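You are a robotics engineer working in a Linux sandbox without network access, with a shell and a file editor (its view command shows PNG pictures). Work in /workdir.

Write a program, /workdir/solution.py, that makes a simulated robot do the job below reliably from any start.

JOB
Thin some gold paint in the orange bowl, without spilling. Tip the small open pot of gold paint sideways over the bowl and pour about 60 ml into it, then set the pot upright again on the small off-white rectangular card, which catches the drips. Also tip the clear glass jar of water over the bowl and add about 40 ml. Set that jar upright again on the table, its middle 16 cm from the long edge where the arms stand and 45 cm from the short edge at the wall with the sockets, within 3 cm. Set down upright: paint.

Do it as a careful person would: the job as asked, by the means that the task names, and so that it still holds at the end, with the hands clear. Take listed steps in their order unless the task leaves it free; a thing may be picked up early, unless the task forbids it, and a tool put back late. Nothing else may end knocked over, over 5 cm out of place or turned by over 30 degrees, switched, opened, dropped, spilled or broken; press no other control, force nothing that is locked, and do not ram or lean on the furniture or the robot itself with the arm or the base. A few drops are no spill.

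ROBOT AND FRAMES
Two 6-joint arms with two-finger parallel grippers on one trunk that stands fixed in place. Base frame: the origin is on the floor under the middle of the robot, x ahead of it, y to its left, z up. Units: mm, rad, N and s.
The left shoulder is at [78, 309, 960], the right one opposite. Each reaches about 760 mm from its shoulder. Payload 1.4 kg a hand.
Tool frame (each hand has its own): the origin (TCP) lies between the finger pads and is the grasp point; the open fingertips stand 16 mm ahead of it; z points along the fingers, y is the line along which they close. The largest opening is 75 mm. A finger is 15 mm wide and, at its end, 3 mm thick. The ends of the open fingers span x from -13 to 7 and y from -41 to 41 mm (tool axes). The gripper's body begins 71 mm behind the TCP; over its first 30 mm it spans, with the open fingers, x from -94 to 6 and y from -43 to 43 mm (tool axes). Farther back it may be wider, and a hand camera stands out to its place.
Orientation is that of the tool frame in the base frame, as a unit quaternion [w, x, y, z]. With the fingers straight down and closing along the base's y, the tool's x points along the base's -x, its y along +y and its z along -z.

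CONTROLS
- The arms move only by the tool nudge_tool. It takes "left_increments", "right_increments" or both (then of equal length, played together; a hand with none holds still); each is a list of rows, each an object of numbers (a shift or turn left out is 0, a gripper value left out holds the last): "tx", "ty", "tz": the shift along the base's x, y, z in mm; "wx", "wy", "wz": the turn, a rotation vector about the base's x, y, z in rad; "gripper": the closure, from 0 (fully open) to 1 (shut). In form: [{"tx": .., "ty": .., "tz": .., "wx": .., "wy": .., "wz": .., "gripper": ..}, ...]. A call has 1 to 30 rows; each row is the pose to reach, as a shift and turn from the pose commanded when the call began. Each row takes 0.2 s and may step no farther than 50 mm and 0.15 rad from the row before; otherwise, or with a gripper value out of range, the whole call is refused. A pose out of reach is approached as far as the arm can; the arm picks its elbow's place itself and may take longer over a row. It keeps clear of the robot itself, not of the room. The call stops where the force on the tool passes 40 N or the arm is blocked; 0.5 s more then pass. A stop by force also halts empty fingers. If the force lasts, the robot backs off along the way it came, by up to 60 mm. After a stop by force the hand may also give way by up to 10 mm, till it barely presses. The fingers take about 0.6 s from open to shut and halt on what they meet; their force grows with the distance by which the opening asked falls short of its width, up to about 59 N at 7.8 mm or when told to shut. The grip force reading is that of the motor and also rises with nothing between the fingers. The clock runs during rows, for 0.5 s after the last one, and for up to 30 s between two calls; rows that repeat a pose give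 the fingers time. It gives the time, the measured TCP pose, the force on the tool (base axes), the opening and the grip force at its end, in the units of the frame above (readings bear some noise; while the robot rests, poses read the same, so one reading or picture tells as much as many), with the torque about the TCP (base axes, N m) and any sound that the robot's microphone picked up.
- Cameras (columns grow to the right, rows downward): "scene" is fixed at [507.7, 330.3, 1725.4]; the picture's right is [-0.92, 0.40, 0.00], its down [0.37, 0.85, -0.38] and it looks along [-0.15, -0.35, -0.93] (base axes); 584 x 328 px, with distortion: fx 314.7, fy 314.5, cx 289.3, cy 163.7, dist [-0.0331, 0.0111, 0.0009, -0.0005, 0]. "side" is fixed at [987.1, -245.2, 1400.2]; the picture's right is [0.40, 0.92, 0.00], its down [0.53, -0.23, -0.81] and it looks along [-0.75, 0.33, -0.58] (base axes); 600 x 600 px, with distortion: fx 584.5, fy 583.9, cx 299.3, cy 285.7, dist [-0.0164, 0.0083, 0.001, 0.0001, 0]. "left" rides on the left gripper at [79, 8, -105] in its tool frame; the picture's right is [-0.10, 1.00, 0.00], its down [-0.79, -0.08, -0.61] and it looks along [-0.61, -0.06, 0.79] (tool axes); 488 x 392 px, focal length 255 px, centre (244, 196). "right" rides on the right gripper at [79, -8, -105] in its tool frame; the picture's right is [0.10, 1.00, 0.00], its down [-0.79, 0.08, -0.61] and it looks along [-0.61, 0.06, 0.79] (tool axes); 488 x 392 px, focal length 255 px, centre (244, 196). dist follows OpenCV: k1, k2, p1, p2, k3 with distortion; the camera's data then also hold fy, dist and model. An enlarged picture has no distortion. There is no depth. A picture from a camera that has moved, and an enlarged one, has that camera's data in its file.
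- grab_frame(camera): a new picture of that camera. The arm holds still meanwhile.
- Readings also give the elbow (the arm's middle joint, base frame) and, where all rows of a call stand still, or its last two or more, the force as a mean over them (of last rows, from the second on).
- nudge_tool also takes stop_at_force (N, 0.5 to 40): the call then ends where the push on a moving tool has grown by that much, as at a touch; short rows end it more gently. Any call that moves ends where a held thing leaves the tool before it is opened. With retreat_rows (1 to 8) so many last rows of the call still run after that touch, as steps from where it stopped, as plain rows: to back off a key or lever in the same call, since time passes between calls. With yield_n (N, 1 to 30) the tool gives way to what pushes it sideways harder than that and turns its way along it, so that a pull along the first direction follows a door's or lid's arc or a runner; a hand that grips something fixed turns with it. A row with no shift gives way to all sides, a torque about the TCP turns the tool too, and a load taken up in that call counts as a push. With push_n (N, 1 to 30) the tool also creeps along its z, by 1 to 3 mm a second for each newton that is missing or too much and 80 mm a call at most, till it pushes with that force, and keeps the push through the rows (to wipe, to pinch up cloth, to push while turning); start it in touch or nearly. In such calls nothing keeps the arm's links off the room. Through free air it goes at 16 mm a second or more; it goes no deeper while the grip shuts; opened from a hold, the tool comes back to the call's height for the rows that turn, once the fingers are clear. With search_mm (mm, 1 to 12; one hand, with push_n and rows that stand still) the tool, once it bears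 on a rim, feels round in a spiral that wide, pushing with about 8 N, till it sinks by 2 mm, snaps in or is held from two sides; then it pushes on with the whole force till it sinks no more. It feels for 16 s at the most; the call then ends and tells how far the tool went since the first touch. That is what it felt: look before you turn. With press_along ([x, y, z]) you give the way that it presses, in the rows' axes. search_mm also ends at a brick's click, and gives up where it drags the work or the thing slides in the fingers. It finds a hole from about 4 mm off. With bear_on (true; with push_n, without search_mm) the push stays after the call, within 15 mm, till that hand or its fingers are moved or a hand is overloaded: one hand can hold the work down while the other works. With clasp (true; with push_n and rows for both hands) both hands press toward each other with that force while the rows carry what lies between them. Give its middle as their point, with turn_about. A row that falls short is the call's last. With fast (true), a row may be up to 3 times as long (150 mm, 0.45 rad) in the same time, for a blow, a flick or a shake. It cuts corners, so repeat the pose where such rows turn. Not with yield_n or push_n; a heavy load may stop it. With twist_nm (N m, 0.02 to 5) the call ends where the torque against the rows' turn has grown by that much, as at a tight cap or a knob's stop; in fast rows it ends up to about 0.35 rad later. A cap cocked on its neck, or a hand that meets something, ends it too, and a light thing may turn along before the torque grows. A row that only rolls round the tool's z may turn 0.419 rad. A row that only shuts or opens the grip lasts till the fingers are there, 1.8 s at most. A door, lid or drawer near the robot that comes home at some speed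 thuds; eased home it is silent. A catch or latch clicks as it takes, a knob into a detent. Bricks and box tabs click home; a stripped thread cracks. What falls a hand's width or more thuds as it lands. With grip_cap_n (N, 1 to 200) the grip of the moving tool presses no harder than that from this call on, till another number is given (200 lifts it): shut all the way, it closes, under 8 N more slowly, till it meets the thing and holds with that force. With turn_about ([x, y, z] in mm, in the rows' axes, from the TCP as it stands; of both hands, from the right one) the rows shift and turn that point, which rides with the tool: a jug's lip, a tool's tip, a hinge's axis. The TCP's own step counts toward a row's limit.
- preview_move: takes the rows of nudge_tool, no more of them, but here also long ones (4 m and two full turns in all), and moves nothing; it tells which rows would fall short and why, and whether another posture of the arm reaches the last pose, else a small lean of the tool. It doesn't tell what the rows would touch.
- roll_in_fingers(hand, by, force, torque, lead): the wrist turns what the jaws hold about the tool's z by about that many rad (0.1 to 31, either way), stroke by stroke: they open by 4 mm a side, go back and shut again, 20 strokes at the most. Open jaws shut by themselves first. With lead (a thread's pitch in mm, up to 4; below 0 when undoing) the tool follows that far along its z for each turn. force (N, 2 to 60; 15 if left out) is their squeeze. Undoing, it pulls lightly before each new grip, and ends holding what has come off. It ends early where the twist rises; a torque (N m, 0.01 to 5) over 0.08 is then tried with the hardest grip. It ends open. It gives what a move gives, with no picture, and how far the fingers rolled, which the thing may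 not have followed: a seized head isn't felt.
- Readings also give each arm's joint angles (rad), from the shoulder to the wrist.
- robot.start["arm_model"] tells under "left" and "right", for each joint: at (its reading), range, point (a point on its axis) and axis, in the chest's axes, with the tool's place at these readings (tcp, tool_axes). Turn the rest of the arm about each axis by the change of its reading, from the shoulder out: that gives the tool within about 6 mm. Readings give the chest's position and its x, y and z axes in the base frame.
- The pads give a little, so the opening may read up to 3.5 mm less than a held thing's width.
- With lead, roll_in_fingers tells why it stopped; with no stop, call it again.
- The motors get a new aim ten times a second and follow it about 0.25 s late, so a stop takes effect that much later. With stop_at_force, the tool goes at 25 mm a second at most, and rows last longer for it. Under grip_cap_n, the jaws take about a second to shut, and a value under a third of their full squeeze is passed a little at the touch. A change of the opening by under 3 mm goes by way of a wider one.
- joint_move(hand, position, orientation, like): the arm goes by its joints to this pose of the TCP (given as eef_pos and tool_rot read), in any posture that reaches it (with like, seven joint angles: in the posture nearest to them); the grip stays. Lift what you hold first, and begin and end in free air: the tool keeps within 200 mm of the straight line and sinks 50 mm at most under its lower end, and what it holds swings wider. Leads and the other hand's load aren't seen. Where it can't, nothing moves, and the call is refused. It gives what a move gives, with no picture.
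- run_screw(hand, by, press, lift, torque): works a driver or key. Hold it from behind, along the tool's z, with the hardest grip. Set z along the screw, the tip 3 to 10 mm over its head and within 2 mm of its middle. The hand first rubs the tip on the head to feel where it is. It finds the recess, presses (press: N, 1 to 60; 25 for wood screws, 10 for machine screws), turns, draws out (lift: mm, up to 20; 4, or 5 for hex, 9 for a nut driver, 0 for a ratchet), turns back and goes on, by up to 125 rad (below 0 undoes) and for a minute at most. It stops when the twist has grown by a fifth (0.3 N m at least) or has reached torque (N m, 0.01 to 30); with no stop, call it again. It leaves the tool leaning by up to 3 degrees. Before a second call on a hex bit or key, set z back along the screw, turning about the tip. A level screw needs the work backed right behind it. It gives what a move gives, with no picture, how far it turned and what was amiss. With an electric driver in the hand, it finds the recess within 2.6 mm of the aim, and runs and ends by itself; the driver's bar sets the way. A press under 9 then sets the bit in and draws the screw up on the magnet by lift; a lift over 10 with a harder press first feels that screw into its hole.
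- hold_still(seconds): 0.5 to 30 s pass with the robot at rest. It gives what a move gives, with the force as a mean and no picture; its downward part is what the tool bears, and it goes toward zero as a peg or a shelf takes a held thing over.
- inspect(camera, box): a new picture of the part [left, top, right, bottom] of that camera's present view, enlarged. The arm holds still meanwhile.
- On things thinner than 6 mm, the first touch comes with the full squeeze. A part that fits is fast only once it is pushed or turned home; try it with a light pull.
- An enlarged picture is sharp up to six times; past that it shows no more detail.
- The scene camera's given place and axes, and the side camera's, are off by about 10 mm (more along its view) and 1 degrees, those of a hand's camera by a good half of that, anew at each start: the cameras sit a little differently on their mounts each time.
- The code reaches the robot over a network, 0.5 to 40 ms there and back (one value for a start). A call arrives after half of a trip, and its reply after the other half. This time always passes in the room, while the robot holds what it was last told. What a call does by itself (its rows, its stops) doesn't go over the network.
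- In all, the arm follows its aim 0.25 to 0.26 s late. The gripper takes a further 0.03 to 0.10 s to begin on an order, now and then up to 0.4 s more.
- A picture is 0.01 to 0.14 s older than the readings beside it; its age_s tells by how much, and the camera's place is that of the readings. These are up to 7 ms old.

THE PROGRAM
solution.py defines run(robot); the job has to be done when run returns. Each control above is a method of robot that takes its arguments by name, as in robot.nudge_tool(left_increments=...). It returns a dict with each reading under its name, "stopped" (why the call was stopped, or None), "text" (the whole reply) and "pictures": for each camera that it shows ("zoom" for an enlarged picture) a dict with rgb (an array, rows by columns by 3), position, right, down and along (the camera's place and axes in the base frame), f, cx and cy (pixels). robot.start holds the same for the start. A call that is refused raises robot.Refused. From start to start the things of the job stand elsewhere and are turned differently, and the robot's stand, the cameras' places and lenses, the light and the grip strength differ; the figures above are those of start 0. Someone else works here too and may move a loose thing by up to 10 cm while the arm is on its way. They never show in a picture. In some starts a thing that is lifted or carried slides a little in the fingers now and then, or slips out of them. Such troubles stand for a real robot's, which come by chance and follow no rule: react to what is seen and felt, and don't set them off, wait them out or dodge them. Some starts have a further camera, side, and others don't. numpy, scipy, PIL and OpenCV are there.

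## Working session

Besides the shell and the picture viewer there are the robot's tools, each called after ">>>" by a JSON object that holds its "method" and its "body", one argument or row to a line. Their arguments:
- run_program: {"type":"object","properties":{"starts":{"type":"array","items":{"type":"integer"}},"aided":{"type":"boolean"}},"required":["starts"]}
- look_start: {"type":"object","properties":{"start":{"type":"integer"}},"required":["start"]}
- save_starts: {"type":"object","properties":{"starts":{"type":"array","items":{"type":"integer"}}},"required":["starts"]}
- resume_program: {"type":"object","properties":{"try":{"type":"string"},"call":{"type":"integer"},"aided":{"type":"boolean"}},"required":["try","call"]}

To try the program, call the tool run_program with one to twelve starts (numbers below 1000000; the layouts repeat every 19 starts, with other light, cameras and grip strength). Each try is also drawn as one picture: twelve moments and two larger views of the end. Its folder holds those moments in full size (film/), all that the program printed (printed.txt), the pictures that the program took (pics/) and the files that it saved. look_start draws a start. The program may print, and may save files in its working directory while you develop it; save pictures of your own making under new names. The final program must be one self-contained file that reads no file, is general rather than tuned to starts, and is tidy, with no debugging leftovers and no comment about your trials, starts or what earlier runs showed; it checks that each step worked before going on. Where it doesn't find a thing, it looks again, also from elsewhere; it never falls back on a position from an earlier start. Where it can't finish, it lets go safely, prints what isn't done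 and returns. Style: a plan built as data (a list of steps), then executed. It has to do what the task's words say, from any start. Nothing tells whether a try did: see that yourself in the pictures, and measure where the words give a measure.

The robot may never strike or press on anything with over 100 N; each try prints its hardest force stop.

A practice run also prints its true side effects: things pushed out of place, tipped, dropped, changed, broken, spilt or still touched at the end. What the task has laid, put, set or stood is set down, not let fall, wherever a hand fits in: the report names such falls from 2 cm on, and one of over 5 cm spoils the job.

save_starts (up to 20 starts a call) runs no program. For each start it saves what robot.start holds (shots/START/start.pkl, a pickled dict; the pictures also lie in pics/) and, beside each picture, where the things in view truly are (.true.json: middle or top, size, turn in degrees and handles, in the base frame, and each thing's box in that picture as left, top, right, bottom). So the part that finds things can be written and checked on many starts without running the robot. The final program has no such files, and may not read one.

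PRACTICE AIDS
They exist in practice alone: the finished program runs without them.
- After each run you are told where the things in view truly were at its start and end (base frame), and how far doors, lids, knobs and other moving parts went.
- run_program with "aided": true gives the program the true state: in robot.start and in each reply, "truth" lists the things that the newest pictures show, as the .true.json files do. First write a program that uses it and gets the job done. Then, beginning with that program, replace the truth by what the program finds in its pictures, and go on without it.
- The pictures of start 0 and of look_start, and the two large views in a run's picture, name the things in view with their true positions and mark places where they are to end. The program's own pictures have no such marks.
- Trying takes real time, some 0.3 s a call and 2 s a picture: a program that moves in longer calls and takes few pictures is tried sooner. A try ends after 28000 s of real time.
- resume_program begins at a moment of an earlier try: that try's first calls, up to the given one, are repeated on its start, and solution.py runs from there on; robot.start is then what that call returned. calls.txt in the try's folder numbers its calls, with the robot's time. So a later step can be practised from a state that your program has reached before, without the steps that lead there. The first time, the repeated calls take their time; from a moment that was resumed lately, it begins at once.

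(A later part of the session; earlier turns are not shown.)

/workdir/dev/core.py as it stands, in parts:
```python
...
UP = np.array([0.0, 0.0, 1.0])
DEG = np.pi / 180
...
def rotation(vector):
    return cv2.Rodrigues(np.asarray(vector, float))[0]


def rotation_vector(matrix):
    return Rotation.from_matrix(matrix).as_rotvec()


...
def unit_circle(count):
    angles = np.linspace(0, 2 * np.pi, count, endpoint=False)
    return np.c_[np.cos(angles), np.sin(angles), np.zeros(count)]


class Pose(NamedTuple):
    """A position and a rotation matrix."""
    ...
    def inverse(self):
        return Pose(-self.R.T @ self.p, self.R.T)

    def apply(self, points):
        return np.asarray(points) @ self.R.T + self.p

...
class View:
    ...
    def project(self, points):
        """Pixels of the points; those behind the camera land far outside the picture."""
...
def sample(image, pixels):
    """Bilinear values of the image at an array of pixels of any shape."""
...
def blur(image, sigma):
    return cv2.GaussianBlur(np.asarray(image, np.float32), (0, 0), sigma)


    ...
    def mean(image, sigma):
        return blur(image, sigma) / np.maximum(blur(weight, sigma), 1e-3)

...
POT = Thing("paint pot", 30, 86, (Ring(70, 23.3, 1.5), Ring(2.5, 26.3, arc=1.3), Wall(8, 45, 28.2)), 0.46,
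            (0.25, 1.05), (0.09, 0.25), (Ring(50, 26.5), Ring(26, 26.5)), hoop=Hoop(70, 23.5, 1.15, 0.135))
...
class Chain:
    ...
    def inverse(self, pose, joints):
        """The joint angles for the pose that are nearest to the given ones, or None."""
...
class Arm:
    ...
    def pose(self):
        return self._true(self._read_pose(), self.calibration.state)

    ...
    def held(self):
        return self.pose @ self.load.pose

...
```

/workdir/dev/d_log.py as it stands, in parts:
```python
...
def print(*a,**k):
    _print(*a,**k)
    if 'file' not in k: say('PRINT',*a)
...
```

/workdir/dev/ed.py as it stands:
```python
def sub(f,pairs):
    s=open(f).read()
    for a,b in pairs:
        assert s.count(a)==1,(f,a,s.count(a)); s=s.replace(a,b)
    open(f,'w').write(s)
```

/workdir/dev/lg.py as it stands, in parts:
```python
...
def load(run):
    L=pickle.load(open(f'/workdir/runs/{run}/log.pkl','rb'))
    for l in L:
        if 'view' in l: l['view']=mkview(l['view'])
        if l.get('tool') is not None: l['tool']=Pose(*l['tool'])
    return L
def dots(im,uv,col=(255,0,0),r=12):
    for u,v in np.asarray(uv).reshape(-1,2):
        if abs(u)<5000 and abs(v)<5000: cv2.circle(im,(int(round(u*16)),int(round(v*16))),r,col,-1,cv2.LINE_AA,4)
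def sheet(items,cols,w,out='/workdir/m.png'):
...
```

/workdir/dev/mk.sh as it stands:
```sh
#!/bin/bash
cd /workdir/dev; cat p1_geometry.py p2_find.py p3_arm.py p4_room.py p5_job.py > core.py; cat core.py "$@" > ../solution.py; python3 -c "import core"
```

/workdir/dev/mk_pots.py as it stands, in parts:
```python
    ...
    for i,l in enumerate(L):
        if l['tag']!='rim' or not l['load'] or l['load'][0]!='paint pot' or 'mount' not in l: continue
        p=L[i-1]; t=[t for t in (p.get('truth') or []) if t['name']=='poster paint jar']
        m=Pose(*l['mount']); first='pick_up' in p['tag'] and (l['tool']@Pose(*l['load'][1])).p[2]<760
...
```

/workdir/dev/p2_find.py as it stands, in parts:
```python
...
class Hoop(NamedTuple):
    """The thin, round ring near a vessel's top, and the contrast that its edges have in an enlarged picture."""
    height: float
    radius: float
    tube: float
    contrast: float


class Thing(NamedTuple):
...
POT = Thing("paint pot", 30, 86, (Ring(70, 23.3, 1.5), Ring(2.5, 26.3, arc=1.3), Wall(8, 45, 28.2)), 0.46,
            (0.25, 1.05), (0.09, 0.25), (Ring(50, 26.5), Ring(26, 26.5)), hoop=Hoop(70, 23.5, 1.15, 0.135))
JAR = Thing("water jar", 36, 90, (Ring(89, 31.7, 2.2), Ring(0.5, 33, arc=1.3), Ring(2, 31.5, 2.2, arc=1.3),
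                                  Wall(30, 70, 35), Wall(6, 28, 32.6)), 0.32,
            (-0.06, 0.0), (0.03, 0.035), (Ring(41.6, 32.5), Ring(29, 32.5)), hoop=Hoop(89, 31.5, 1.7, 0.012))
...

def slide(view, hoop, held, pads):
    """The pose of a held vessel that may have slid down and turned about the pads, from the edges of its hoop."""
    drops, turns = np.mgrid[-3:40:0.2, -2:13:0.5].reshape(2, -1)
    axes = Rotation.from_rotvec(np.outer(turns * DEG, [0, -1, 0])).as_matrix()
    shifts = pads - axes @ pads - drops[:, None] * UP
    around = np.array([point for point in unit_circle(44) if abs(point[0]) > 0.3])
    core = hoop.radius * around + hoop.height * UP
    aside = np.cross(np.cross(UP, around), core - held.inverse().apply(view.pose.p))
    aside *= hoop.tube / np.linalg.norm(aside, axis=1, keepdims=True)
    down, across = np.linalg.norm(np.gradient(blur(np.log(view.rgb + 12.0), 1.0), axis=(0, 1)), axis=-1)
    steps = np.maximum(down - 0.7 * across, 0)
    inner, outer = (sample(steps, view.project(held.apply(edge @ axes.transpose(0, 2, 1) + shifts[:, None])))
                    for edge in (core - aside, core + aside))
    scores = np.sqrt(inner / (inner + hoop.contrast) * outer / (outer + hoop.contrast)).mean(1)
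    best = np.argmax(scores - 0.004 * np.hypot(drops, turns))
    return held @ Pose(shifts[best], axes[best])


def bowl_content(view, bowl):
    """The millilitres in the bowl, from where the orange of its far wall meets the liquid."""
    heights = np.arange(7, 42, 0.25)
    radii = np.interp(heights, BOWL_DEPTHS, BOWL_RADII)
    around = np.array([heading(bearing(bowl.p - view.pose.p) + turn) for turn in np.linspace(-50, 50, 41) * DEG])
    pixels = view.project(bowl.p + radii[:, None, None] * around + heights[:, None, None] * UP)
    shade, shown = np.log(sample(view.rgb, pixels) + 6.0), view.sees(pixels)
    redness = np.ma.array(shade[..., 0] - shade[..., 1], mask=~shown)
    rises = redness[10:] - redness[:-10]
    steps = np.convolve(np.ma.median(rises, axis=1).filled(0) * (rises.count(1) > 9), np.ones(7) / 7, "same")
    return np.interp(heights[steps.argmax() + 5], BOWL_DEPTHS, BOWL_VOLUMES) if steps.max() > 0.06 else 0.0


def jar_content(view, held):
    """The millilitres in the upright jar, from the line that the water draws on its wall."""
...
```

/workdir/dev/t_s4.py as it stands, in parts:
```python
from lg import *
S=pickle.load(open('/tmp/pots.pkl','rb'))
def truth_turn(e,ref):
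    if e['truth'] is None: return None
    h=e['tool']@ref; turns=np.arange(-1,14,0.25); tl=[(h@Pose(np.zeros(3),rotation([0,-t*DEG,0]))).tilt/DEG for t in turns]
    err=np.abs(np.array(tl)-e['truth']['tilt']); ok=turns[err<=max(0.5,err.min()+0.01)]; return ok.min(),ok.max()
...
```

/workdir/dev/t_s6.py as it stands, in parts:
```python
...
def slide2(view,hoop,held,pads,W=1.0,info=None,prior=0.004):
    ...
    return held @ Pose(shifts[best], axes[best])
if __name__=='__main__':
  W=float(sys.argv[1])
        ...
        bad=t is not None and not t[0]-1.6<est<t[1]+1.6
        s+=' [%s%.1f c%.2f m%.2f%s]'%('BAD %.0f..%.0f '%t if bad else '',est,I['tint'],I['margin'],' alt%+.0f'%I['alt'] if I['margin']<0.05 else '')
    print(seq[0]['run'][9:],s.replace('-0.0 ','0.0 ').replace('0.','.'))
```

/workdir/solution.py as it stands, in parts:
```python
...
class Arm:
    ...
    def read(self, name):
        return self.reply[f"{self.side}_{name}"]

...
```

```bash
cd /workdir/dev; cat > t_s7.py <<'E'
from lg import *
import sys
from t_s4 import S,truth_turn
from t_s6 import slide2
def slide3(view,hoop,held,pads,W=1.0,info=None,prior=0.004):
    drops, turns = np.mgrid[-3:40:0.2, -2:13:0.5].reshape(2, -1)
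    axes = Rotation.from_rotvec(np.outer(turns * DEG, [0, -1, 0])).as_matrix()
    shifts = pads - axes @ pads - drops[:, None] * UP
    around = np.array([point for point in unit_circle(44) if abs(point[0]) > 0.3])
    core = hoop.radius * around + hoop.height * UP
    eye=held.inverse().apply(view.pose.p)
    aside = np.cross(np.cross(UP, around), core - eye)
    aside *= hoop.tube / np.linalg.norm(aside, axis=1, keepdims=True)
    shade=blur(np.log(view.rgb + 12.0), 1.0)
    down, across = np.linalg.norm(np.gradient(shade, axis=(0, 1)), axis=-1)
    steps = np.maximum(down - 0.7 * across, 0)
    one, middle, other = (view.project(held.apply(edge @ axes.transpose(0, 2, 1) + shifts[:, None])) for edge in (core - aside, core, core + aside))
    one,other=(s/(s+hoop.contrast) for s in (sample(steps,one),sample(steps,other)))
    above=((eye-shifts)*axes[:,:,2]).sum(1)-hoop.height
    gaps=above[:,None]/np.linalg.norm(eye[:2])*hoop.radius*abs(around[:,0])/hoop.tube
    outer,inner=np.where(gaps>0,[one,other],[other,one]) if SIGN else np.where(gaps<0,[one,other],[other,one])
    inner=np.where(abs(gaps)>1,inner,FILL*outer)
    scores = np.sqrt(inner*outer).mean(1)
    gold=sample(shade[...,1]-shade[...,2],middle); far=around[:,0]>0
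    tint=np.median(gold[:,~far],1)-np.median(gold[:,far],1)
    total=scores+W*np.minimum(tint,0)- prior * np.hypot(drops, turns)
    best = np.argmax(total)
    other=np.argmax(np.where(abs(turns-turns[best])>=2.5,total,-9))
    if info is not None: info.update(score=scores[best],tint=tint[best],margin=total[best]-total[other],alt=turns[other]-turns[best],alt_tint=tint[other],drop=drops[best])
    return held @ Pose(shifts[best], axes[best])
SIGN=int(sys.argv[1]); FILL=float(sys.argv[2])
if __name__=='__main__':
  items=[]
  for seq in S:
    s=''; diff=False
    for e in seq:
        I={}
        if e['first']: cur=old=ref0=e['load']; s+=' ||'
        cur=slide3(e['zoom'],POT.hoop,cur,cur.inverse().p,1,I); old=slide2(e['zoom'],POT.hoop,old,old.inverse().p)
        t=truth_turn(e,ref0); est,est0=(-rotation_vector(ref0.R.T@c.R)[1]/DEG for c in(cur,old))
        bad=t is not None and not t[0]-1.6<est<t[1]+1.6
        s+=' [%s%.1f%s m%.2f%s]'%('BAD %.0f..%.0f '%t if bad else '',est,'(%.1f)'%est0 if abs(est-est0)>0.3 else '',I['margin'],' alt%+.0f'%I['alt'] if I['margin']<0.05 else '')
        diff|=bad or abs(est-est0)>0.7
        if bad or abs(est-est0)>0.7:
            v=e['zoom']; u,w=v.project(cur.apply(70*UP)); im=cv2.resize(cv2.getRectSubPix(v.rgb,(300,80),(float(u),float(w))),None,fx=2,fy=2,interpolation=cv2.INTER_CUBIC)
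            im=(255*(im/np.percentile(v.rgb,97)).clip(0,1)**0.7).astype(np.uint8); ring=23.5*unit_circle(20)+70*UP
            for c,cols,k in((cur,((255,0,0),(0,0,255)),0),(old,((255,160,0),(0,200,255)),9)):
                r=ring@rotation(k*DEG*UP).T
                for sel,col in zip((r[:,0]<0,r[:,0]>0),cols): dots(im,(v.project(c.apply(r[sel]))-(u,w))*2+(299.5,79.5),col,30)
            items.append(('%s %.0f..%.0f new %.1f old %.1f'%(e['run'][9:],*t,est,est0),im))
    if diff: print(seq[0]['run'][9:],s.replace('-0.0 ','0.0 ').replace('0.','.'))
  sheet(items[:24],3,600)
E
python3 t_s7.py 0 0.9 | cut -c1-250 | head -12; echo; python3 t_s7.py 1 0.9 | cut -c1-250 | head -12
```

```text
83  || [.5 m.13] [4.0 m.00 alt+2] [5.0(4.5) m.02 alt+3] [5.0(5.5) m.01 alt+4] [8.0(7.0) m.00 alt-4] [9.0(8.5) m.03 alt-3] [8.5 m.23] || [.5 m.13] [.5 m.19] [.5 m.19] [.5 m.19]
43  || [.0 m.04 alt+3] [3.0(.0) m.05] [BAD ..1 3.0(.0) m.15] [1.0(.0) m.02 alt+4] [.0 m.01 alt+4] [2.5(1.5) m.03 alt+3] [2.5(1.5) m.09]
54  || [.5 m.15] [.5 m.15] [.5 m.18] [1.0 m.07] [.5 m.18] [BAD 2..3 5.0(3.5) m.06] [7.0(7.5) m.06]
44  || [.5 m.07] [.5 m.09] [.5 m.08] [BAD -1..0 2.5(.5) m.04 alt-2] [.5 m.06] [.5 m.06] [.5 m.06] [.5 m.07] [.5 m.06]
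48  || [.0(.5) m.06] [.0(.5) m.02 alt+4] [.0(.5) m.01 alt+3] [1.0 m.06] [.0 m.05] [.0 m.02 alt+4] [.0 m.04 alt+4] [3.0(.0) m.00 alt-4] [BAD -..0 4.0(.0) m.04 alt-3]
53  || [.5 m.08] [.5 m.07] [.5 m.08] [BAD -..0 3.5(.5) m.00 alt-3] [1.5 m.01 alt+2] [BAD 6..7 1.5 m.03 alt+2] [5.0 m.14] [5.0(5.5) m.14] [5.0(5.5) m.12] [5.5 m.15] [6.0(5.5) m.10]
144  || [.5 m.11] [.5 m.10] [BAD -1..3 5.5(2.5) m.01 alt-3] [3.5(3.0) m.03 alt+3] [9.0 m.04 alt-4] [7.5(9.0) m.07] [BAD 8..10 5.5(9.0) m.02 alt+4] [BAD 9..10 5.0(9.0) m.01 alt+2]
185  || [BAD -..0 3.0(.5) m.00 alt-2] [2.5(.5) m.04 alt+2] [BAD ..1 2.5(.5) m.01 alt+2] [BAD ..1 3.0(.5) m.04 alt-2] [BAD -1..0 2.5(-.0) m.03 alt+2]
191  || [.5 m.17] [2.0 m.09] [2.0 m.15] [4.5(5.0) m.02 alt+7] [BAD 3..5 7.0(5.0) m.01 alt-3] [5.0(4.5) m.03 alt+4] [BAD 4..4 7.0(4.5) m.07]
193  || [.5 m.12] [.5 m.11] [.5 m.13] [.5 m.10] [BAD 4..4 6.0(6.5) m.09]

83  || [.5 m.15] [4.0 m.11] [7.0(4.5) m.11] [7.0(5.5) m.33] [6.5(7.0) m.38] [8.5 m.13] [8.5 m.40] || [.5 m.12] [.5 m.15] [.5 m.16] [.5 m.15]
43  || [.5(.0) m.17] [.5(.0) m.21] [.5(.0) m.21] [.5(.0) m.09] [.5(.0) m.14] [3.0(1.5) m.10] [3.0(1.5) m.17]
54  || [1.0(.5) m.17] [.5 m.19] [.5 m.21] [1.0 m.11] [.5 m.18] [3.5 m.10] [5.5(7.5) m.09]
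53  || [.5 m.09] [.5 m.11] [.5 m.10] [1.0(.5) m.05] [1.5 m.10] [BAD 6..7 1.5 m.09] [4.5(5.0) m.31] [4.5(5.5) m.30] [5.5 m.26] [6.5(5.5) m.12] [5.0(5.5) m.18]
193  || [.5 m.14] [.5 m.13] [.5 m.16] [.5 m.14] [4.5(6.5) m.03 alt+3]
```

View /workdir/m.png

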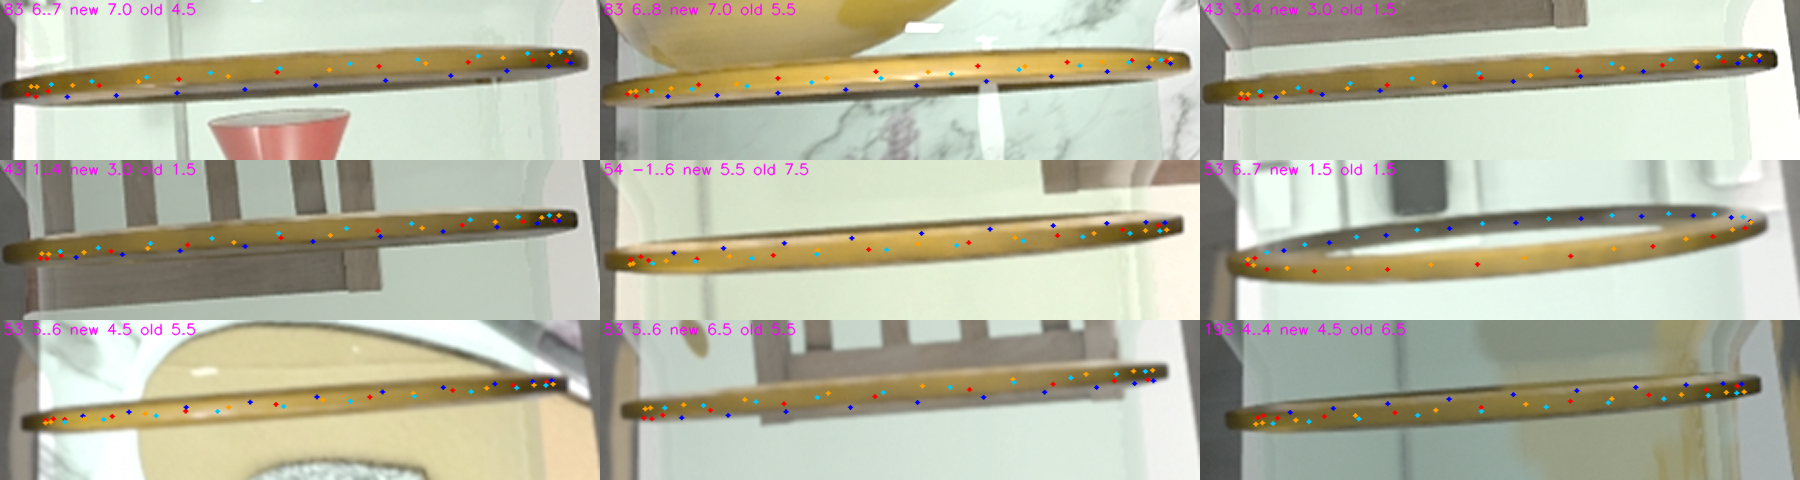

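```bash
cd /workdir/dev; cp p2_find.py /tmp/p2_v2.py; cat > e9.py <<'E'
from ed import sub
s=open('p2_find.py').read()
old=s[s.index('def slide('):s.index('def bowl_content(')]
new='''def slide(view, hoop, held, pads):
    """The pose of a held vessel that may have slid down and turned about the pads, from the edges of its hoop.

    Nearly edge-on, the hoop's arcs hide each other's inner edges, and its outline is the same from above as from
    below. A golden hoop tells which it is, as its far arc looks greyer through the glass.
    """
    drops, turns = np.mgrid[-3:40:0.2, -9:13:0.5].reshape(2, -1)
    axes = Rotation.from_rotvec(np.outer(turns * DEG, [0, -1, 0])).as_matrix()
    shifts = pads - axes @ pads - drops[:, None] * UP

    def along(image, line):
        return sample(image, view.project(held.apply(line @ axes.transpose(0, 2, 1) + shifts[:, None])))

    around = np.array([point for point in unit_circle(44) if abs(point[0]) > 0.3])
    core, eye = hoop.radius * around + hoop.height * UP, held.inverse().apply(view.pose.p)
    aside = np.cross(np.cross(UP, around), core - eye)
    aside *= hoop.tube / np.linalg.norm(aside, axis=1, keepdims=True)
    shade = blur(np.log(view.rgb + 12.0), 1.0)
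    down, across = np.linalg.norm(np.gradient(shade, axis=(0, 1)), axis=-1)
    steps = np.maximum(down - 0.7 * across, 0)
    edges = [along(steps / (steps + hoop.contrast), core + side * aside) for side in (-1, 1)]
    gaps = np.outer(((eye - shifts) * axes[..., 2]).sum(1) - hoop.height, abs(core[:, 0] / eye[0]))
    outer, inner = np.where(gaps > 0, edges, edges[::-1])
    scores = np.sqrt(outer * np.where(abs(gaps) > hoop.tube, inner, 0.9 * outer)).mean(1)
    if hoop.golden:
        gold, near = along(shade[..., 1] - shade[..., 2], core), core[:, 0] < 0
        scores += np.minimum(np.median(gold[:, near], 1) - np.median(gold[:, ~near], 1), 0)
    best = np.argmax(scores - 0.004 * np.hypot(drops, turns))
    return held @ Pose(shifts[best], axes[best])


'''
sub('p2_find.py',[(old,new),("    contrast: float\n","    contrast: float\n    golden: bool = False\n"),("Hoop(70, 23.5, 1.15, 0.135)","Hoop(70, 23.5, 1.15, 0.135, golden=True)")])
E
python3 e9.py; ./mk.sh; awk 'length>120' ../solution.py
sed "s/'paint pot'/'water jar'/; s/poster paint jar/rinsing jar/; s/pots.pkl/jars.pkl/; /^for seq in out/,\$d" mk_pots.py > mk_jars.py; python3 mk_jars.py
cat > t_s8.py <<'E'
from lg import *
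import sys,time,core
from t_s4 import truth_turn
ns=dict(vars(core)); src=open('/tmp/p2_v2.py').read(); exec(src[src.index('def slide('):src.index('def bowl_content(')],ns); old_slide=ns['slide']
for name,T in (('pots',POT),('jars',JAR)):
  S=pickle.load(open(f'/tmp/{name}.pkl','rb')); n=0; t0=time.time(); d=[]
  for seq in S:
    s=''; diff=False
    for e in seq:
        if e['first'] or e is seq[0]: cur=old=ref0=e['load']; s+=' ||'
        cur=slide(e['zoom'],T.hoop,cur,cur.inverse().p); old=old_slide(e['zoom'],T.hoop,old,old.inverse().p); n+=1
        t=truth_turn(e,ref0); est,est0=(-rotation_vector(ref0.R.T@c.R)[1]/DEG for c in(cur,old)); dr,dr0=(c.inverse().p[2]-ref0.inverse().p[2] for c in(cur,old))
        bad=t is not None and not t[0]-1.6<est<t[1]+1.6; ch=abs(est-est0)>0.7 or abs(dr-dr0)>1; d.append(est-est0)
        s+=' [%s%.1f/%.0f%s]'%('BAD %.0f..%.0f '%t if bad else '',est,dr,'(%.1f/%.0f)'%(est0,dr0) if ch else ''); diff|=bad or ch
    if diff: print(seq[0]['run'],s)
  d=np.array(d); print(name,n,(time.time()-t0)/n,'mean change',d[abs(d)<0.7].mean())
E
python3 t_s8.py
```

```text
30 209
016_start83  || [0.5/-0] [4.0/1] [7.0/2(4.5/3)] [7.0/3(5.5/3)] [7.0/3] [8.5/3] [8.5/3] || [0.5/-3] [0.5/-3] [0.5/-3] [0.5/-3]
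017_start43  || [0.5/-0] [0.5/-0] [0.5/-0] [0.5/-0] [0.5/-0] [3.0/2(1.5/2)] [3.0/2(1.5/2)]
017_start54  || [0.5/0] [0.5/0] [0.5/0] [1.0/0] [0.5/0] [3.5/2] [5.5/2(7.5/2)]
017_start72  || [0.5/-1] || [0.5/-1] [0.5/-1] [0.5/-1] [0.5/-1] [0.5/-1(9.0/-2)] [0.5/-1(9.0/-2)] [0.5/-1(9.5/-2)] [0.5/-1(9.5/-2)]
018_start53  || [0.5/-0] [0.5/-0] [0.5/-0] [0.5/-0] [1.5/1] [BAD 6..7 1.5/1] [4.5/2] [4.5/3(5.5/2)] [5.0/2] [6.5/1(5.5/2)] [5.0/2]
021_start144  || [0.5/-0] [0.5/-0] [3.0/1] [3.0/1(9.0/0)] [9.0/2] [9.0/2] [9.0/2] [9.0/2]
050_start185  || [0.5/-0] [0.5/-0] [0.5/-0] [0.5/-0(8.0/-1)] [0.5/-0(8.0/-1)]
050_start191  || [0.5/-2] [2.0/-1] [2.0/-1] [5.0/-1] [5.0/-1] [5.0/-1(10.5/-2)] [5.0/-1(10.5/-2)]
050_start193  || [0.5/-1] [0.5/-1] [0.5/-1] [0.5/-1] [4.5/2(6.5/1)]
pots 261 0.2071619097757157 mean change 0.04918032786885221
016_start83  || [-0.0/1] [-0.0/1] [-0.0/0] [-0.0/1] [-0.0/0] [BAD 0..1 -2.5/40(-0.0/1)]
017_start43  || [-0.5/-1] [3.5/1] || [-1.0/-2] [-1.0/-2] [-1.0/-2] [-1.0/-2] [-1.0/-3] [-1.0/-3] [BAD -0..0 -2.5/-4]
jars 209 0.13353798149875476 mean change 0.019230769230769017
```

```bash
cd /workdir/dev; cat > e10.py <<'E'
from ed import sub
sub('p2_find.py',[
('''    Nearly edge-on, the hoop's arcs hide each other's inner edges, and its outline is the same from above as from
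    below. A golden hoop tells which it is, as its far arc looks greyer through the glass.
''','''    The golden hoop is seen nearly edge-on, where its arcs hide each other's inner edges and its outline is the same
    from above as from below. Its colour tells which it is: the far arc looks greyer through the glass.
'''),
('''    gaps = np.outer(((eye - shifts) * axes[..., 2]).sum(1) - hoop.height, abs(core[:, 0] / eye[0]))
    outer, inner = np.where(gaps > 0, edges, edges[::-1])
    scores = np.sqrt(outer * np.where(abs(gaps) > hoop.tube, inner, 0.9 * outer)).mean(1)
    if hoop.golden:
        gold, near = along(shade[..., 1] - shade[..., 2], core), core[:, 0] < 0
        scores += np.minimum(np.median(gold[:, near], 1) - np.median(gold[:, ~near], 1), 0)
    best = np.argmax(scores - 0.004 * np.hypot(drops, turns))
''','''    doubts = 0.004 * np.hypot(drops, turns)
    if hoop.golden:
        gaps = np.outer(((eye - shifts) * axes[..., 2]).sum(1) - hoop.height, abs(core[:, 0] / eye[0]))
        outer, inner = np.where(gaps > 0, edges, edges[::-1])
        edges = outer, np.where(abs(gaps) > hoop.tube, inner, 0.9 * outer)
        gold, near = along(shade[..., 1] - shade[..., 2], core), core[:, 0] < 0
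        doubts += np.maximum(np.median(gold[:, ~near], 1) - np.median(gold[:, near], 1), 0)
    best = np.argmax(np.sqrt(edges[0] * edges[1]).mean(1) - doubts)
''')])
E
python3 e10.py; ./mk.sh; awk 'length>120' ../solution.py; python3 t_s8.py | tail -3
cat > t_s9.py <<'E'
from lg import *
import core
src=open('p2_find.py').read(); src=src[src.index('def slide('):src.index('def bowl_content(')]
src=src.replace("    return held @","    INFO.update(total=np.sqrt(edges[0]*edges[1]).mean(1)-doubts,drops=drops,turns=turns,best=best)\n    return held @")
ns=dict(vars(core),INFO={}); exec(src,ns); I=ns['INFO']
for name,T in (('pots',POT),('jars',JAR)):
  rows=[]
  for seq in pickle.load(open(f'/tmp/{name}.pkl','rb')):
    for e in seq:
        if e['first'] or e is seq[0]: cur=e['load']
        cur=ns['slide'](e['zoom'],T.hoop,cur,cur.inverse().p); b=I['best']; out=[]
        for far in (abs(I['drops']-I['drops'][b])>5, abs(I['turns']-I['turns'][b])>=3):
            o=np.argmax(np.where(far,I['total'],-9)); out+=[I['total'][b]-I['total'][o],I['drops'][o],I['turns'][o]]
        rows.append((out,e['run'],e['i'],I['total'][b],e['tag'][-24:]))
  for k in (0,3):
    print(name,'drop' if k==0 else 'turn','margins pct',np.percentile([r[0][k] for r in rows],[1,5,20,50]).round(2))
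    for r in sorted(rows,key=lambda r:r[0][k])[:6]: print('   ',r[1],r[2],'%.2f'%r[3],np.round(r[0][k:k+3],2),r[4])
E
python3 t_s9.py
```

```text
017_start43  || [-0.5/-1] [3.5/1] || [-1.0/-2] [-1.0/-2] [-1.0/-2] [-1.0/-2] [-1.0/-3] [-1.0/-3] [BAD -0..0 -2.5/-4]
021_start144  || [-0.0/-1] [-0.0/-0] [-0.0/-0] [0.5/-0] [7.0/9] [7.0/9] [BAD 7..12 -0.5/36(7.5/10)] [BAD 7..8 -8.0/52(7.0/10)]
jars 209 0.18911411317341636 mean change 0.01690821256038619
pots drop margins pct [0.13 0.18 0.25 0.33]
    018_start53 31 0.49 [ 1.00e-02  1.14e+01 -3.00e+00] set_down>check_hold
    017_start43 22 0.49 [ 0.12 20.   -7.  ] set_down>check_hold
    018_start42 14 0.67 [ 0.12 17.4   1.  ] pour>gauge>check_hold
    021_start145 12 0.68 [ 0.13 17.   -2.  ] pick_up>check_hold
    018_start42 12 0.69 [ 0.14 17.4   1.  ] pick_up>check_hold
    016_start126 14 0.68 [ 0.15 17.   -3.  ] ge>check_hold>check_hold
pots turn margins pct [0.06 0.09 0.12 0.16]
    050_start193 23 0.59 [0.03 2.6  7.  ] gauge_bowl>check_hold
    018_start53 16 0.53 [ 0.05 -1.    3.5 ] w>aim_at_bowl>check_hold
    019_start53 16 0.50 [ 0.05 -0.8   3.  ] w>aim_at_bowl>check_hold
    020_start140 29 0.64 [ 0.06 -1.2   3.  ] set_down>check_hold
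    018_start48 16 0.56 [ 0.06 -1.6   4.  ] w>aim_at_bowl>check_hold
    018_start46 18 0.57 [ 0.07 -0.8   3.5 ] w>aim_at_bowl>check_hold
jars drop margins pct [0.07 0.13 0.26 0.33]
    021_start144 48 0.36 [ 0.02 -0.6  -0.5 ] set_down>check_hold
    021_start144 46 0.61 [0.03 0.   0.  ] our>gauge_jar>check_hold
    016_start83 57 0.46 [ 0.07 39.   -2.5 ] wn>check_hold>check_hold
    017_start62 40 0.49 [ 0.11 35.8  -1.  ] set_down>check_hold
    021_start145 48 0.58 [0.11 5.8  8.5 ] w>aim_at_bowl>check_hold
    017_start49 43 0.56 [ 0.11 38.2  -4.  ] set_down>check_hold
jars turn margins pct [0.04 0.09 0.13 0.2 ]
    021_start144 48 0.36 [ 0.02 -0.6  -0.5 ] set_down>check_hold
    021_start144 46 0.61 [0.03 0.   0.  ] our>gauge_jar>check_hold
    020_start140 41 0.44 [3.00e-02 3.04e+01 3.00e+00] pick_up>check_hold
    017_start43 51 0.33 [0.06 2.4  3.  ] set_down>check_hold
    017_start72 49 0.49 [ 0.06 -1.6  -3.  ] pour>gauge>check_hold
    017_start72 53 0.48 [ 0.07 -1.8  -2.5 ] pour>gauge>check_hold
```

```bash
cd /workdir/dev; ls; cat mk.sh; grep -n "def slide" -A110 p2_find.py
```

```text
bot.py
cam.py
cases.py
core.py
d_log.py
e1.py
e10.py
e2.py
e3.py
e4.py
e5.py
e6.py
e7.py
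e8.py
e9.py
ed.py
kin.py
lg.py
log.txt
mk.sh
mk_held.py
mk_jars.py
mk_pots.py
mk_tops.py
mont.py
p1_geometry.py
p2_find.py
p3_arm.py
p4_room.py
p5_job.py
probe_rows.pkl
reg.py
res.sh
slides.py
t_18.py
t_a.py
t_app.py
t_app2.py
t_aside.py
t_b5.py
t_b6.py
t_bench.py
t_bowls.py
t_close.py
t_col.py
t_e2.py
t_edge.py
t_end.py
t_fg.py
t_fit.py
t_g.py
t_glimpse.py
t_hand.py
t_hoop.py
t_hoop10.py
t_hoop11.py
t_hoop2.py
t_hoop3.py
t_hoop4.py
t_hoop5.py
t_hoop6.py
t_hoop7.py
t_hoop8.py
t_hoop9.py
t_hough.py
t_jl.py
t_late.py
t_lens.py
t_lev.py
t_level.py
t_met.py
t_met2.py
t_met3.py
t_mix.py
t_model.py
t_pale.py
t_pc.py
t_pl.py
t_pl2.py
t_plan.py
t_probe.py
t_probe2.py
t_pud.py
t_pud2.py
t_pv.py
t_reg.py
t_remeasure.py
t_remeasure2.py
t_res.py
t_rim.py
t_s1.py
t_s2.py
t_s3.py
t_s4.py
t_s5.py
t_s6.py
t_s7.py
t_s8.py
t_s9.py
t_scene.py
t_sl.py
t_slide.py
t_slide0.py
t_slide1.py
t_slide2.py
t_slide3.py
t_st2.py
t_st3.py
t_stance.py
t_there.py
t_there2.py
t_tips.py
t_un.py
t_v.py
t_vol.py
t_vol2.py
t_vol3.py
t_wall.py
t_wall2.py
t_wl.py
t_wl2.py
t_z.py
t_z2.py
tops.pkl
w_watch.py
walls.py
walls0.pkl
walls1.pkl
wl.pkl
x_base.py
x_collect.py
x_content.py
x_dry.py
x_dump.py
x_exp1.py
x_moved.py
x_moved2.py
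x_paint.py
x_probe.py
x_res.py
x_rim.py
x_table.py
x_under.py
x_v.py
x_watch.py
x_which.py
#!/bin/bash
cd /workdir/dev; cat p1_geometry.py p2_find.py p3_arm.py p4_room.py p5_job.py > core.py; cat core.py "$@" > ../solution.py; python3 -c "import core" 
178:def slide(view, hoop, held, pads):
179-    """The pose of a held vessel that may have slid down and turned about the pads, from the edges of its hoop.
180-
181-    The golden hoop is seen nearly edge-on, where its arcs hide each other's inner edges and its outline is the same
182-    from above as from below. Its colour tells which it is: the far arc looks greyer through the glass.
183-    """
184-    drops, turns = np.mgrid[-3:40:0.2, -9:13:0.5].reshape(2, -1)
185-    axes = Rotation.from_rotvec(np.outer(turns * DEG, [0, -1, 0])).as_matrix()
186-    shifts = pads - axes @ pads - drops[:, None] * UP
187-
188-    def along(image, line):
189-        return sample(image, view.project(held.apply(line @ axes.transpose(0, 2, 1) + shifts[:, None])))
190-
191-    around = np.array([point for point in unit_circle(44) if abs(point[0]) > 0.3])
192-    core, eye = hoop.radius * around + hoop.height * UP, held.inverse().apply(view.pose.p)
193-    aside = np.cross(np.cross(UP, around), core - eye)
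194-    aside *= hoop.tube / np.linalg.norm(aside, axis=1, keepdims=True)
195-    shade = blur(np.log(view.rgb + 12.0), 1.0)
196-    down, across = np.linalg.norm(np.gradient(shade, axis=(0, 1)), axis=-1)
197-    steps = np.maximum(down - 0.7 * across, 0)
198-    edges = [along(steps / (steps + hoop.contrast), core + side * aside) for side in (-1, 1)]
199-    doubts = 0.004 * np.hypot(drops, turns)
200-    if hoop.golden:
201-        gaps = np.outer(((eye - shifts) * axes[..., 2]).sum(1) - hoop.height, abs(core[:, 0] / eye[0]))
202-        outer, inner = np.where(gaps > 0, edges, edges[::-1])
203-        edges = outer, np.where(abs(gaps) > hoop.tube, inner, 0.9 * outer)
204-        gold, near = along(shade[..., 1] - shade[..., 2], core), core[:, 0] < 0
205-        doubts += np.maximum(np.median(gold[:, ~near], 1) - np.median(gold[:, near], 1), 0)
206-    best = np.argmax(np.sqrt(edges[0] * edges[1]).mean(1) - doubts)
207-    return held @ Pose(shifts[best], axes[best])
208-
209-
210-def bowl_content(view, bowl):
211-    """The millilitres in the bowl, from where the orange of its far wall meets the liquid."""
212-    heights = np.arange(7, 42, 0.25)
213-    radii = np.interp(heights, BOWL_DEPTHS, BOWL_RADII)
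214-    around = np.array([heading(bearing(bowl.p - view.pose.p) + turn) for turn in np.linspace(-50, 50, 41) * DEG])
215-    pixels = view.project(bowl.p + radii[:, None, None] * around + heights[:, None, None] * UP)
216-    shade, shown = np.log(sample(view.rgb, pixels) + 6.0), view.sees(pixels)
217-    redness = np.ma.array(shade[..., 0] - shade[..., 1], mask=~shown)
218-    rises = redness[10:] - redness[:-10]
219-    steps = np.convolve(np.ma.median(rises, axis=1).filled(0) * (rises.count(1) > 9), np.ones(7) / 7, "same")
220-    return np.interp(heights[steps.argmax() + 5], BOWL_DEPTHS, BOWL_VOLUMES) if steps.max() > 0.06 else 0.0
221-
222-
223-def jar_content(view, held):
224-    """The millilitres in the upright jar, from the line that the water draws on its wall."""
225-    heights = np.arange(18, 48, 0.25)
226-    around = unit_circle(72)
227-    nearness = around @ heading(bearing(view.pose.p - held.p))
228-    around, outward = around[abs(nearness) > 0.5], -np.sign(nearness[abs(nearness) > 0.5, None]) * [0, 1.5]
229-    pixels = view.project(held.apply(heights[:, None] * UP)[:, None] + JAR_BORE * around)
230-    shade = blur(np.log(view.rgb + 12.0), 0.6)
231-    inside, outside = sample(shade, pixels - outward), sample(shade, pixels + outward)
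232-    step = np.linalg.norm(inside - outside, axis=-1)
233-    clutter = np.linalg.norm(inside - np.median(inside, 1, keepdims=True), axis=-1)
234-    return np.pi * JAR_BORE ** 2 * heights[(step / (step + 2 * clutter + 0.03)).mean(1).argmax()] / 1000
235-
236-
237-class Edge(NamedTuple):
238-    """An edge of the table: a point on it, and the direction from it onto the table."""
239-    point: np.ndarray
240-    inward: np.ndarray
241-
242-
243-def table_edge(view, near, inward, reach, length, turns):
244-    """The straight line at which the table's veins end, within reach of a point, or None."""
245-    shade = blur(np.log(view.rgb.mean(-1) + 12), 1.0)
246-    depths, strip = np.arange(-reach, reach), 30
247-    best, edge = 0.22, None
248-    for turn in turns:
249-        normal = rotation(turn * UP) @ inward
250-        along = np.arange(-length / 2, length / 2, 2)[:, None] * np.cross(UP, normal)
251-        pixels = view.project(near + depths[:, None, None] * normal + along)
252-        grey, shown = sample(shade, pixels), view.sees(pixels)
253-        count = np.where(shown.mean(1) > 0.3, shown.sum(1), np.nan)
254-        veined = ((cv2.morphologyEx(grey, cv2.MORPH_BLACKHAT, np.ones((1, 7))) > 0.07) * shown).sum(1) / count
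255-        step = np.abs(cv2.blur(np.roll(grey, 2, 0) - np.roll(grey, -2, 0), (15, 1)))
256-        straight = (step / (step + 0.05) * shown).sum(1) / count
257-        means = np.convolve(veined, np.ones(strip) / strip, "valid")
258-        inner, outer = means[strip:-1], means[:-strip - 1]
259-        scores = np.nan_to_num(straight[strip:-strip] * inner / (inner + outer + 0.05))
260-        if scores.max() > best:
261-            best, edge = scores.max(), Edge(near + depths[scores.argmax() + strip] * normal, normal)
262-    return edge
```

```bash
cd /workdir/dev; sed -i 's/np.mgrid\[-3:40:0.2, -9:13:0.5\]/np.mgrid[-3:40:0.2, -2:13:0.5]/' p2_find.py; cat t_s8.py; time python3 t_s8.py 2>&1 | tail -150
```

```text
from lg import *
import sys,time,core
from t_s4 import truth_turn
ns=dict(vars(core)); src=open('/tmp/p2_v2.py').read(); exec(src[src.index('def slide('):src.index('def bowl_content(')],ns); old_slide=ns['slide']
for name,T in (('pots',POT),('jars',JAR)):
  S=pickle.load(open(f'/tmp/{name}.pkl','rb')); n=0; t0=time.time(); d=[]
  for seq in S:
    s=''; diff=False
    for e in seq:
        if e['first'] or e is seq[0]: cur=old=ref0=e['load']; s+=' ||'
        cur=slide(e['zoom'],T.hoop,cur,cur.inverse().p); old=old_slide(e['zoom'],T.hoop,old,old.inverse().p); n+=1
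        t=truth_turn(e,ref0); est,est0=(-rotation_vector(ref0.R.T@c.R)[1]/DEG for c in(cur,old)); dr,dr0=(c.inverse().p[2]-ref0.inverse().p[2] for c in(cur,old))
        bad=t is not None and not t[0]-1.6<est<t[1]+1.6; ch=abs(est-est0)>0.7 or abs(dr-dr0)>1; d.append(est-est0)
        s+=' [%s%.1f/%.0f%s]'%('BAD %.0f..%.0f '%t if bad else '',est,dr,'(%.1f/%.0f)'%(est0,dr0) if ch else ''); diff|=bad or ch
    if diff: print(seq[0]['run'],s)
  d=np.array(d); print(name,n,(time.time()-t0)/n,'mean change',d[abs(d)<0.7].mean())
016_start83  || [0.5/-0] [4.0/1] [7.0/2(4.5/3)] [7.0/3(5.5/3)] [7.0/3] [8.5/3] [8.5/3] || [0.5/-3] [0.5/-3] [0.5/-3] [0.5/-3]
017_start43  || [0.5/-0] [0.5/-0] [0.5/-0] [0.5/-0] [0.5/-0] [3.0/2(1.5/2)] [3.0/2(1.5/2)]
017_start54  || [0.5/0] [0.5/0] [0.5/0] [1.0/0] [0.5/0] [3.5/2] [5.5/2(7.5/2)]
017_start72  || [0.5/-1] || [0.5/-1] [0.5/-1] [0.5/-1] [0.5/-1] [0.5/-1(9.0/-2)] [0.5/-1(9.0/-2)] [0.5/-1(9.5/-2)] [0.5/-1(9.5/-2)]
018_start53  || [0.5/-0] [0.5/-0] [0.5/-0] [0.5/-0] [1.5/1] [BAD 6..7 1.5/1] [4.5/2] [4.5/3(5.5/2)] [5.0/2] [6.5/1(5.5/2)] [5.0/2]
021_start144  || [0.5/-0] [0.5/-0] [3.0/1] [3.0/1(9.0/0)] [9.0/2] [9.0/2] [9.0/2] [9.0/2]
050_start185  || [0.5/-0] [0.5/-0] [0.5/-0] [0.5/-0(8.0/-1)] [0.5/-0(8.0/-1)]
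050_start191  || [0.5/-2] [2.0/-1] [2.0/-1] [5.0/-1] [5.0/-1] [5.0/-1(10.5/-2)] [5.0/-1(10.5/-2)]
050_start193  || [0.5/-1] [0.5/-1] [0.5/-1] [0.5/-1] [4.5/2(6.5/1)]
pots 261 0.22180285490335633 mean change 0.04918032786885221
017_start43  || [-0.5/-1] [3.5/1] || [-1.0/-2] [-1.0/-2] [-1.0/-2] [-1.0/-2] [-1.0/-3] [-1.0/-3] [BAD -0..0 -2.5/-4]
021_start144  || [-0.0/-1] [-0.0/-0] [-0.0/-0] [0.5/-0] [7.0/9] [7.0/9] [BAD 7..12 -0.5/36(7.5/10)] [BAD 7..8 -8.0/52(7.0/10)]
jars 209 0.15617213751140394 mean change 0.01690821256038619
real	1m40.523s
user	1m22.226s
sys	0m21.168s
```

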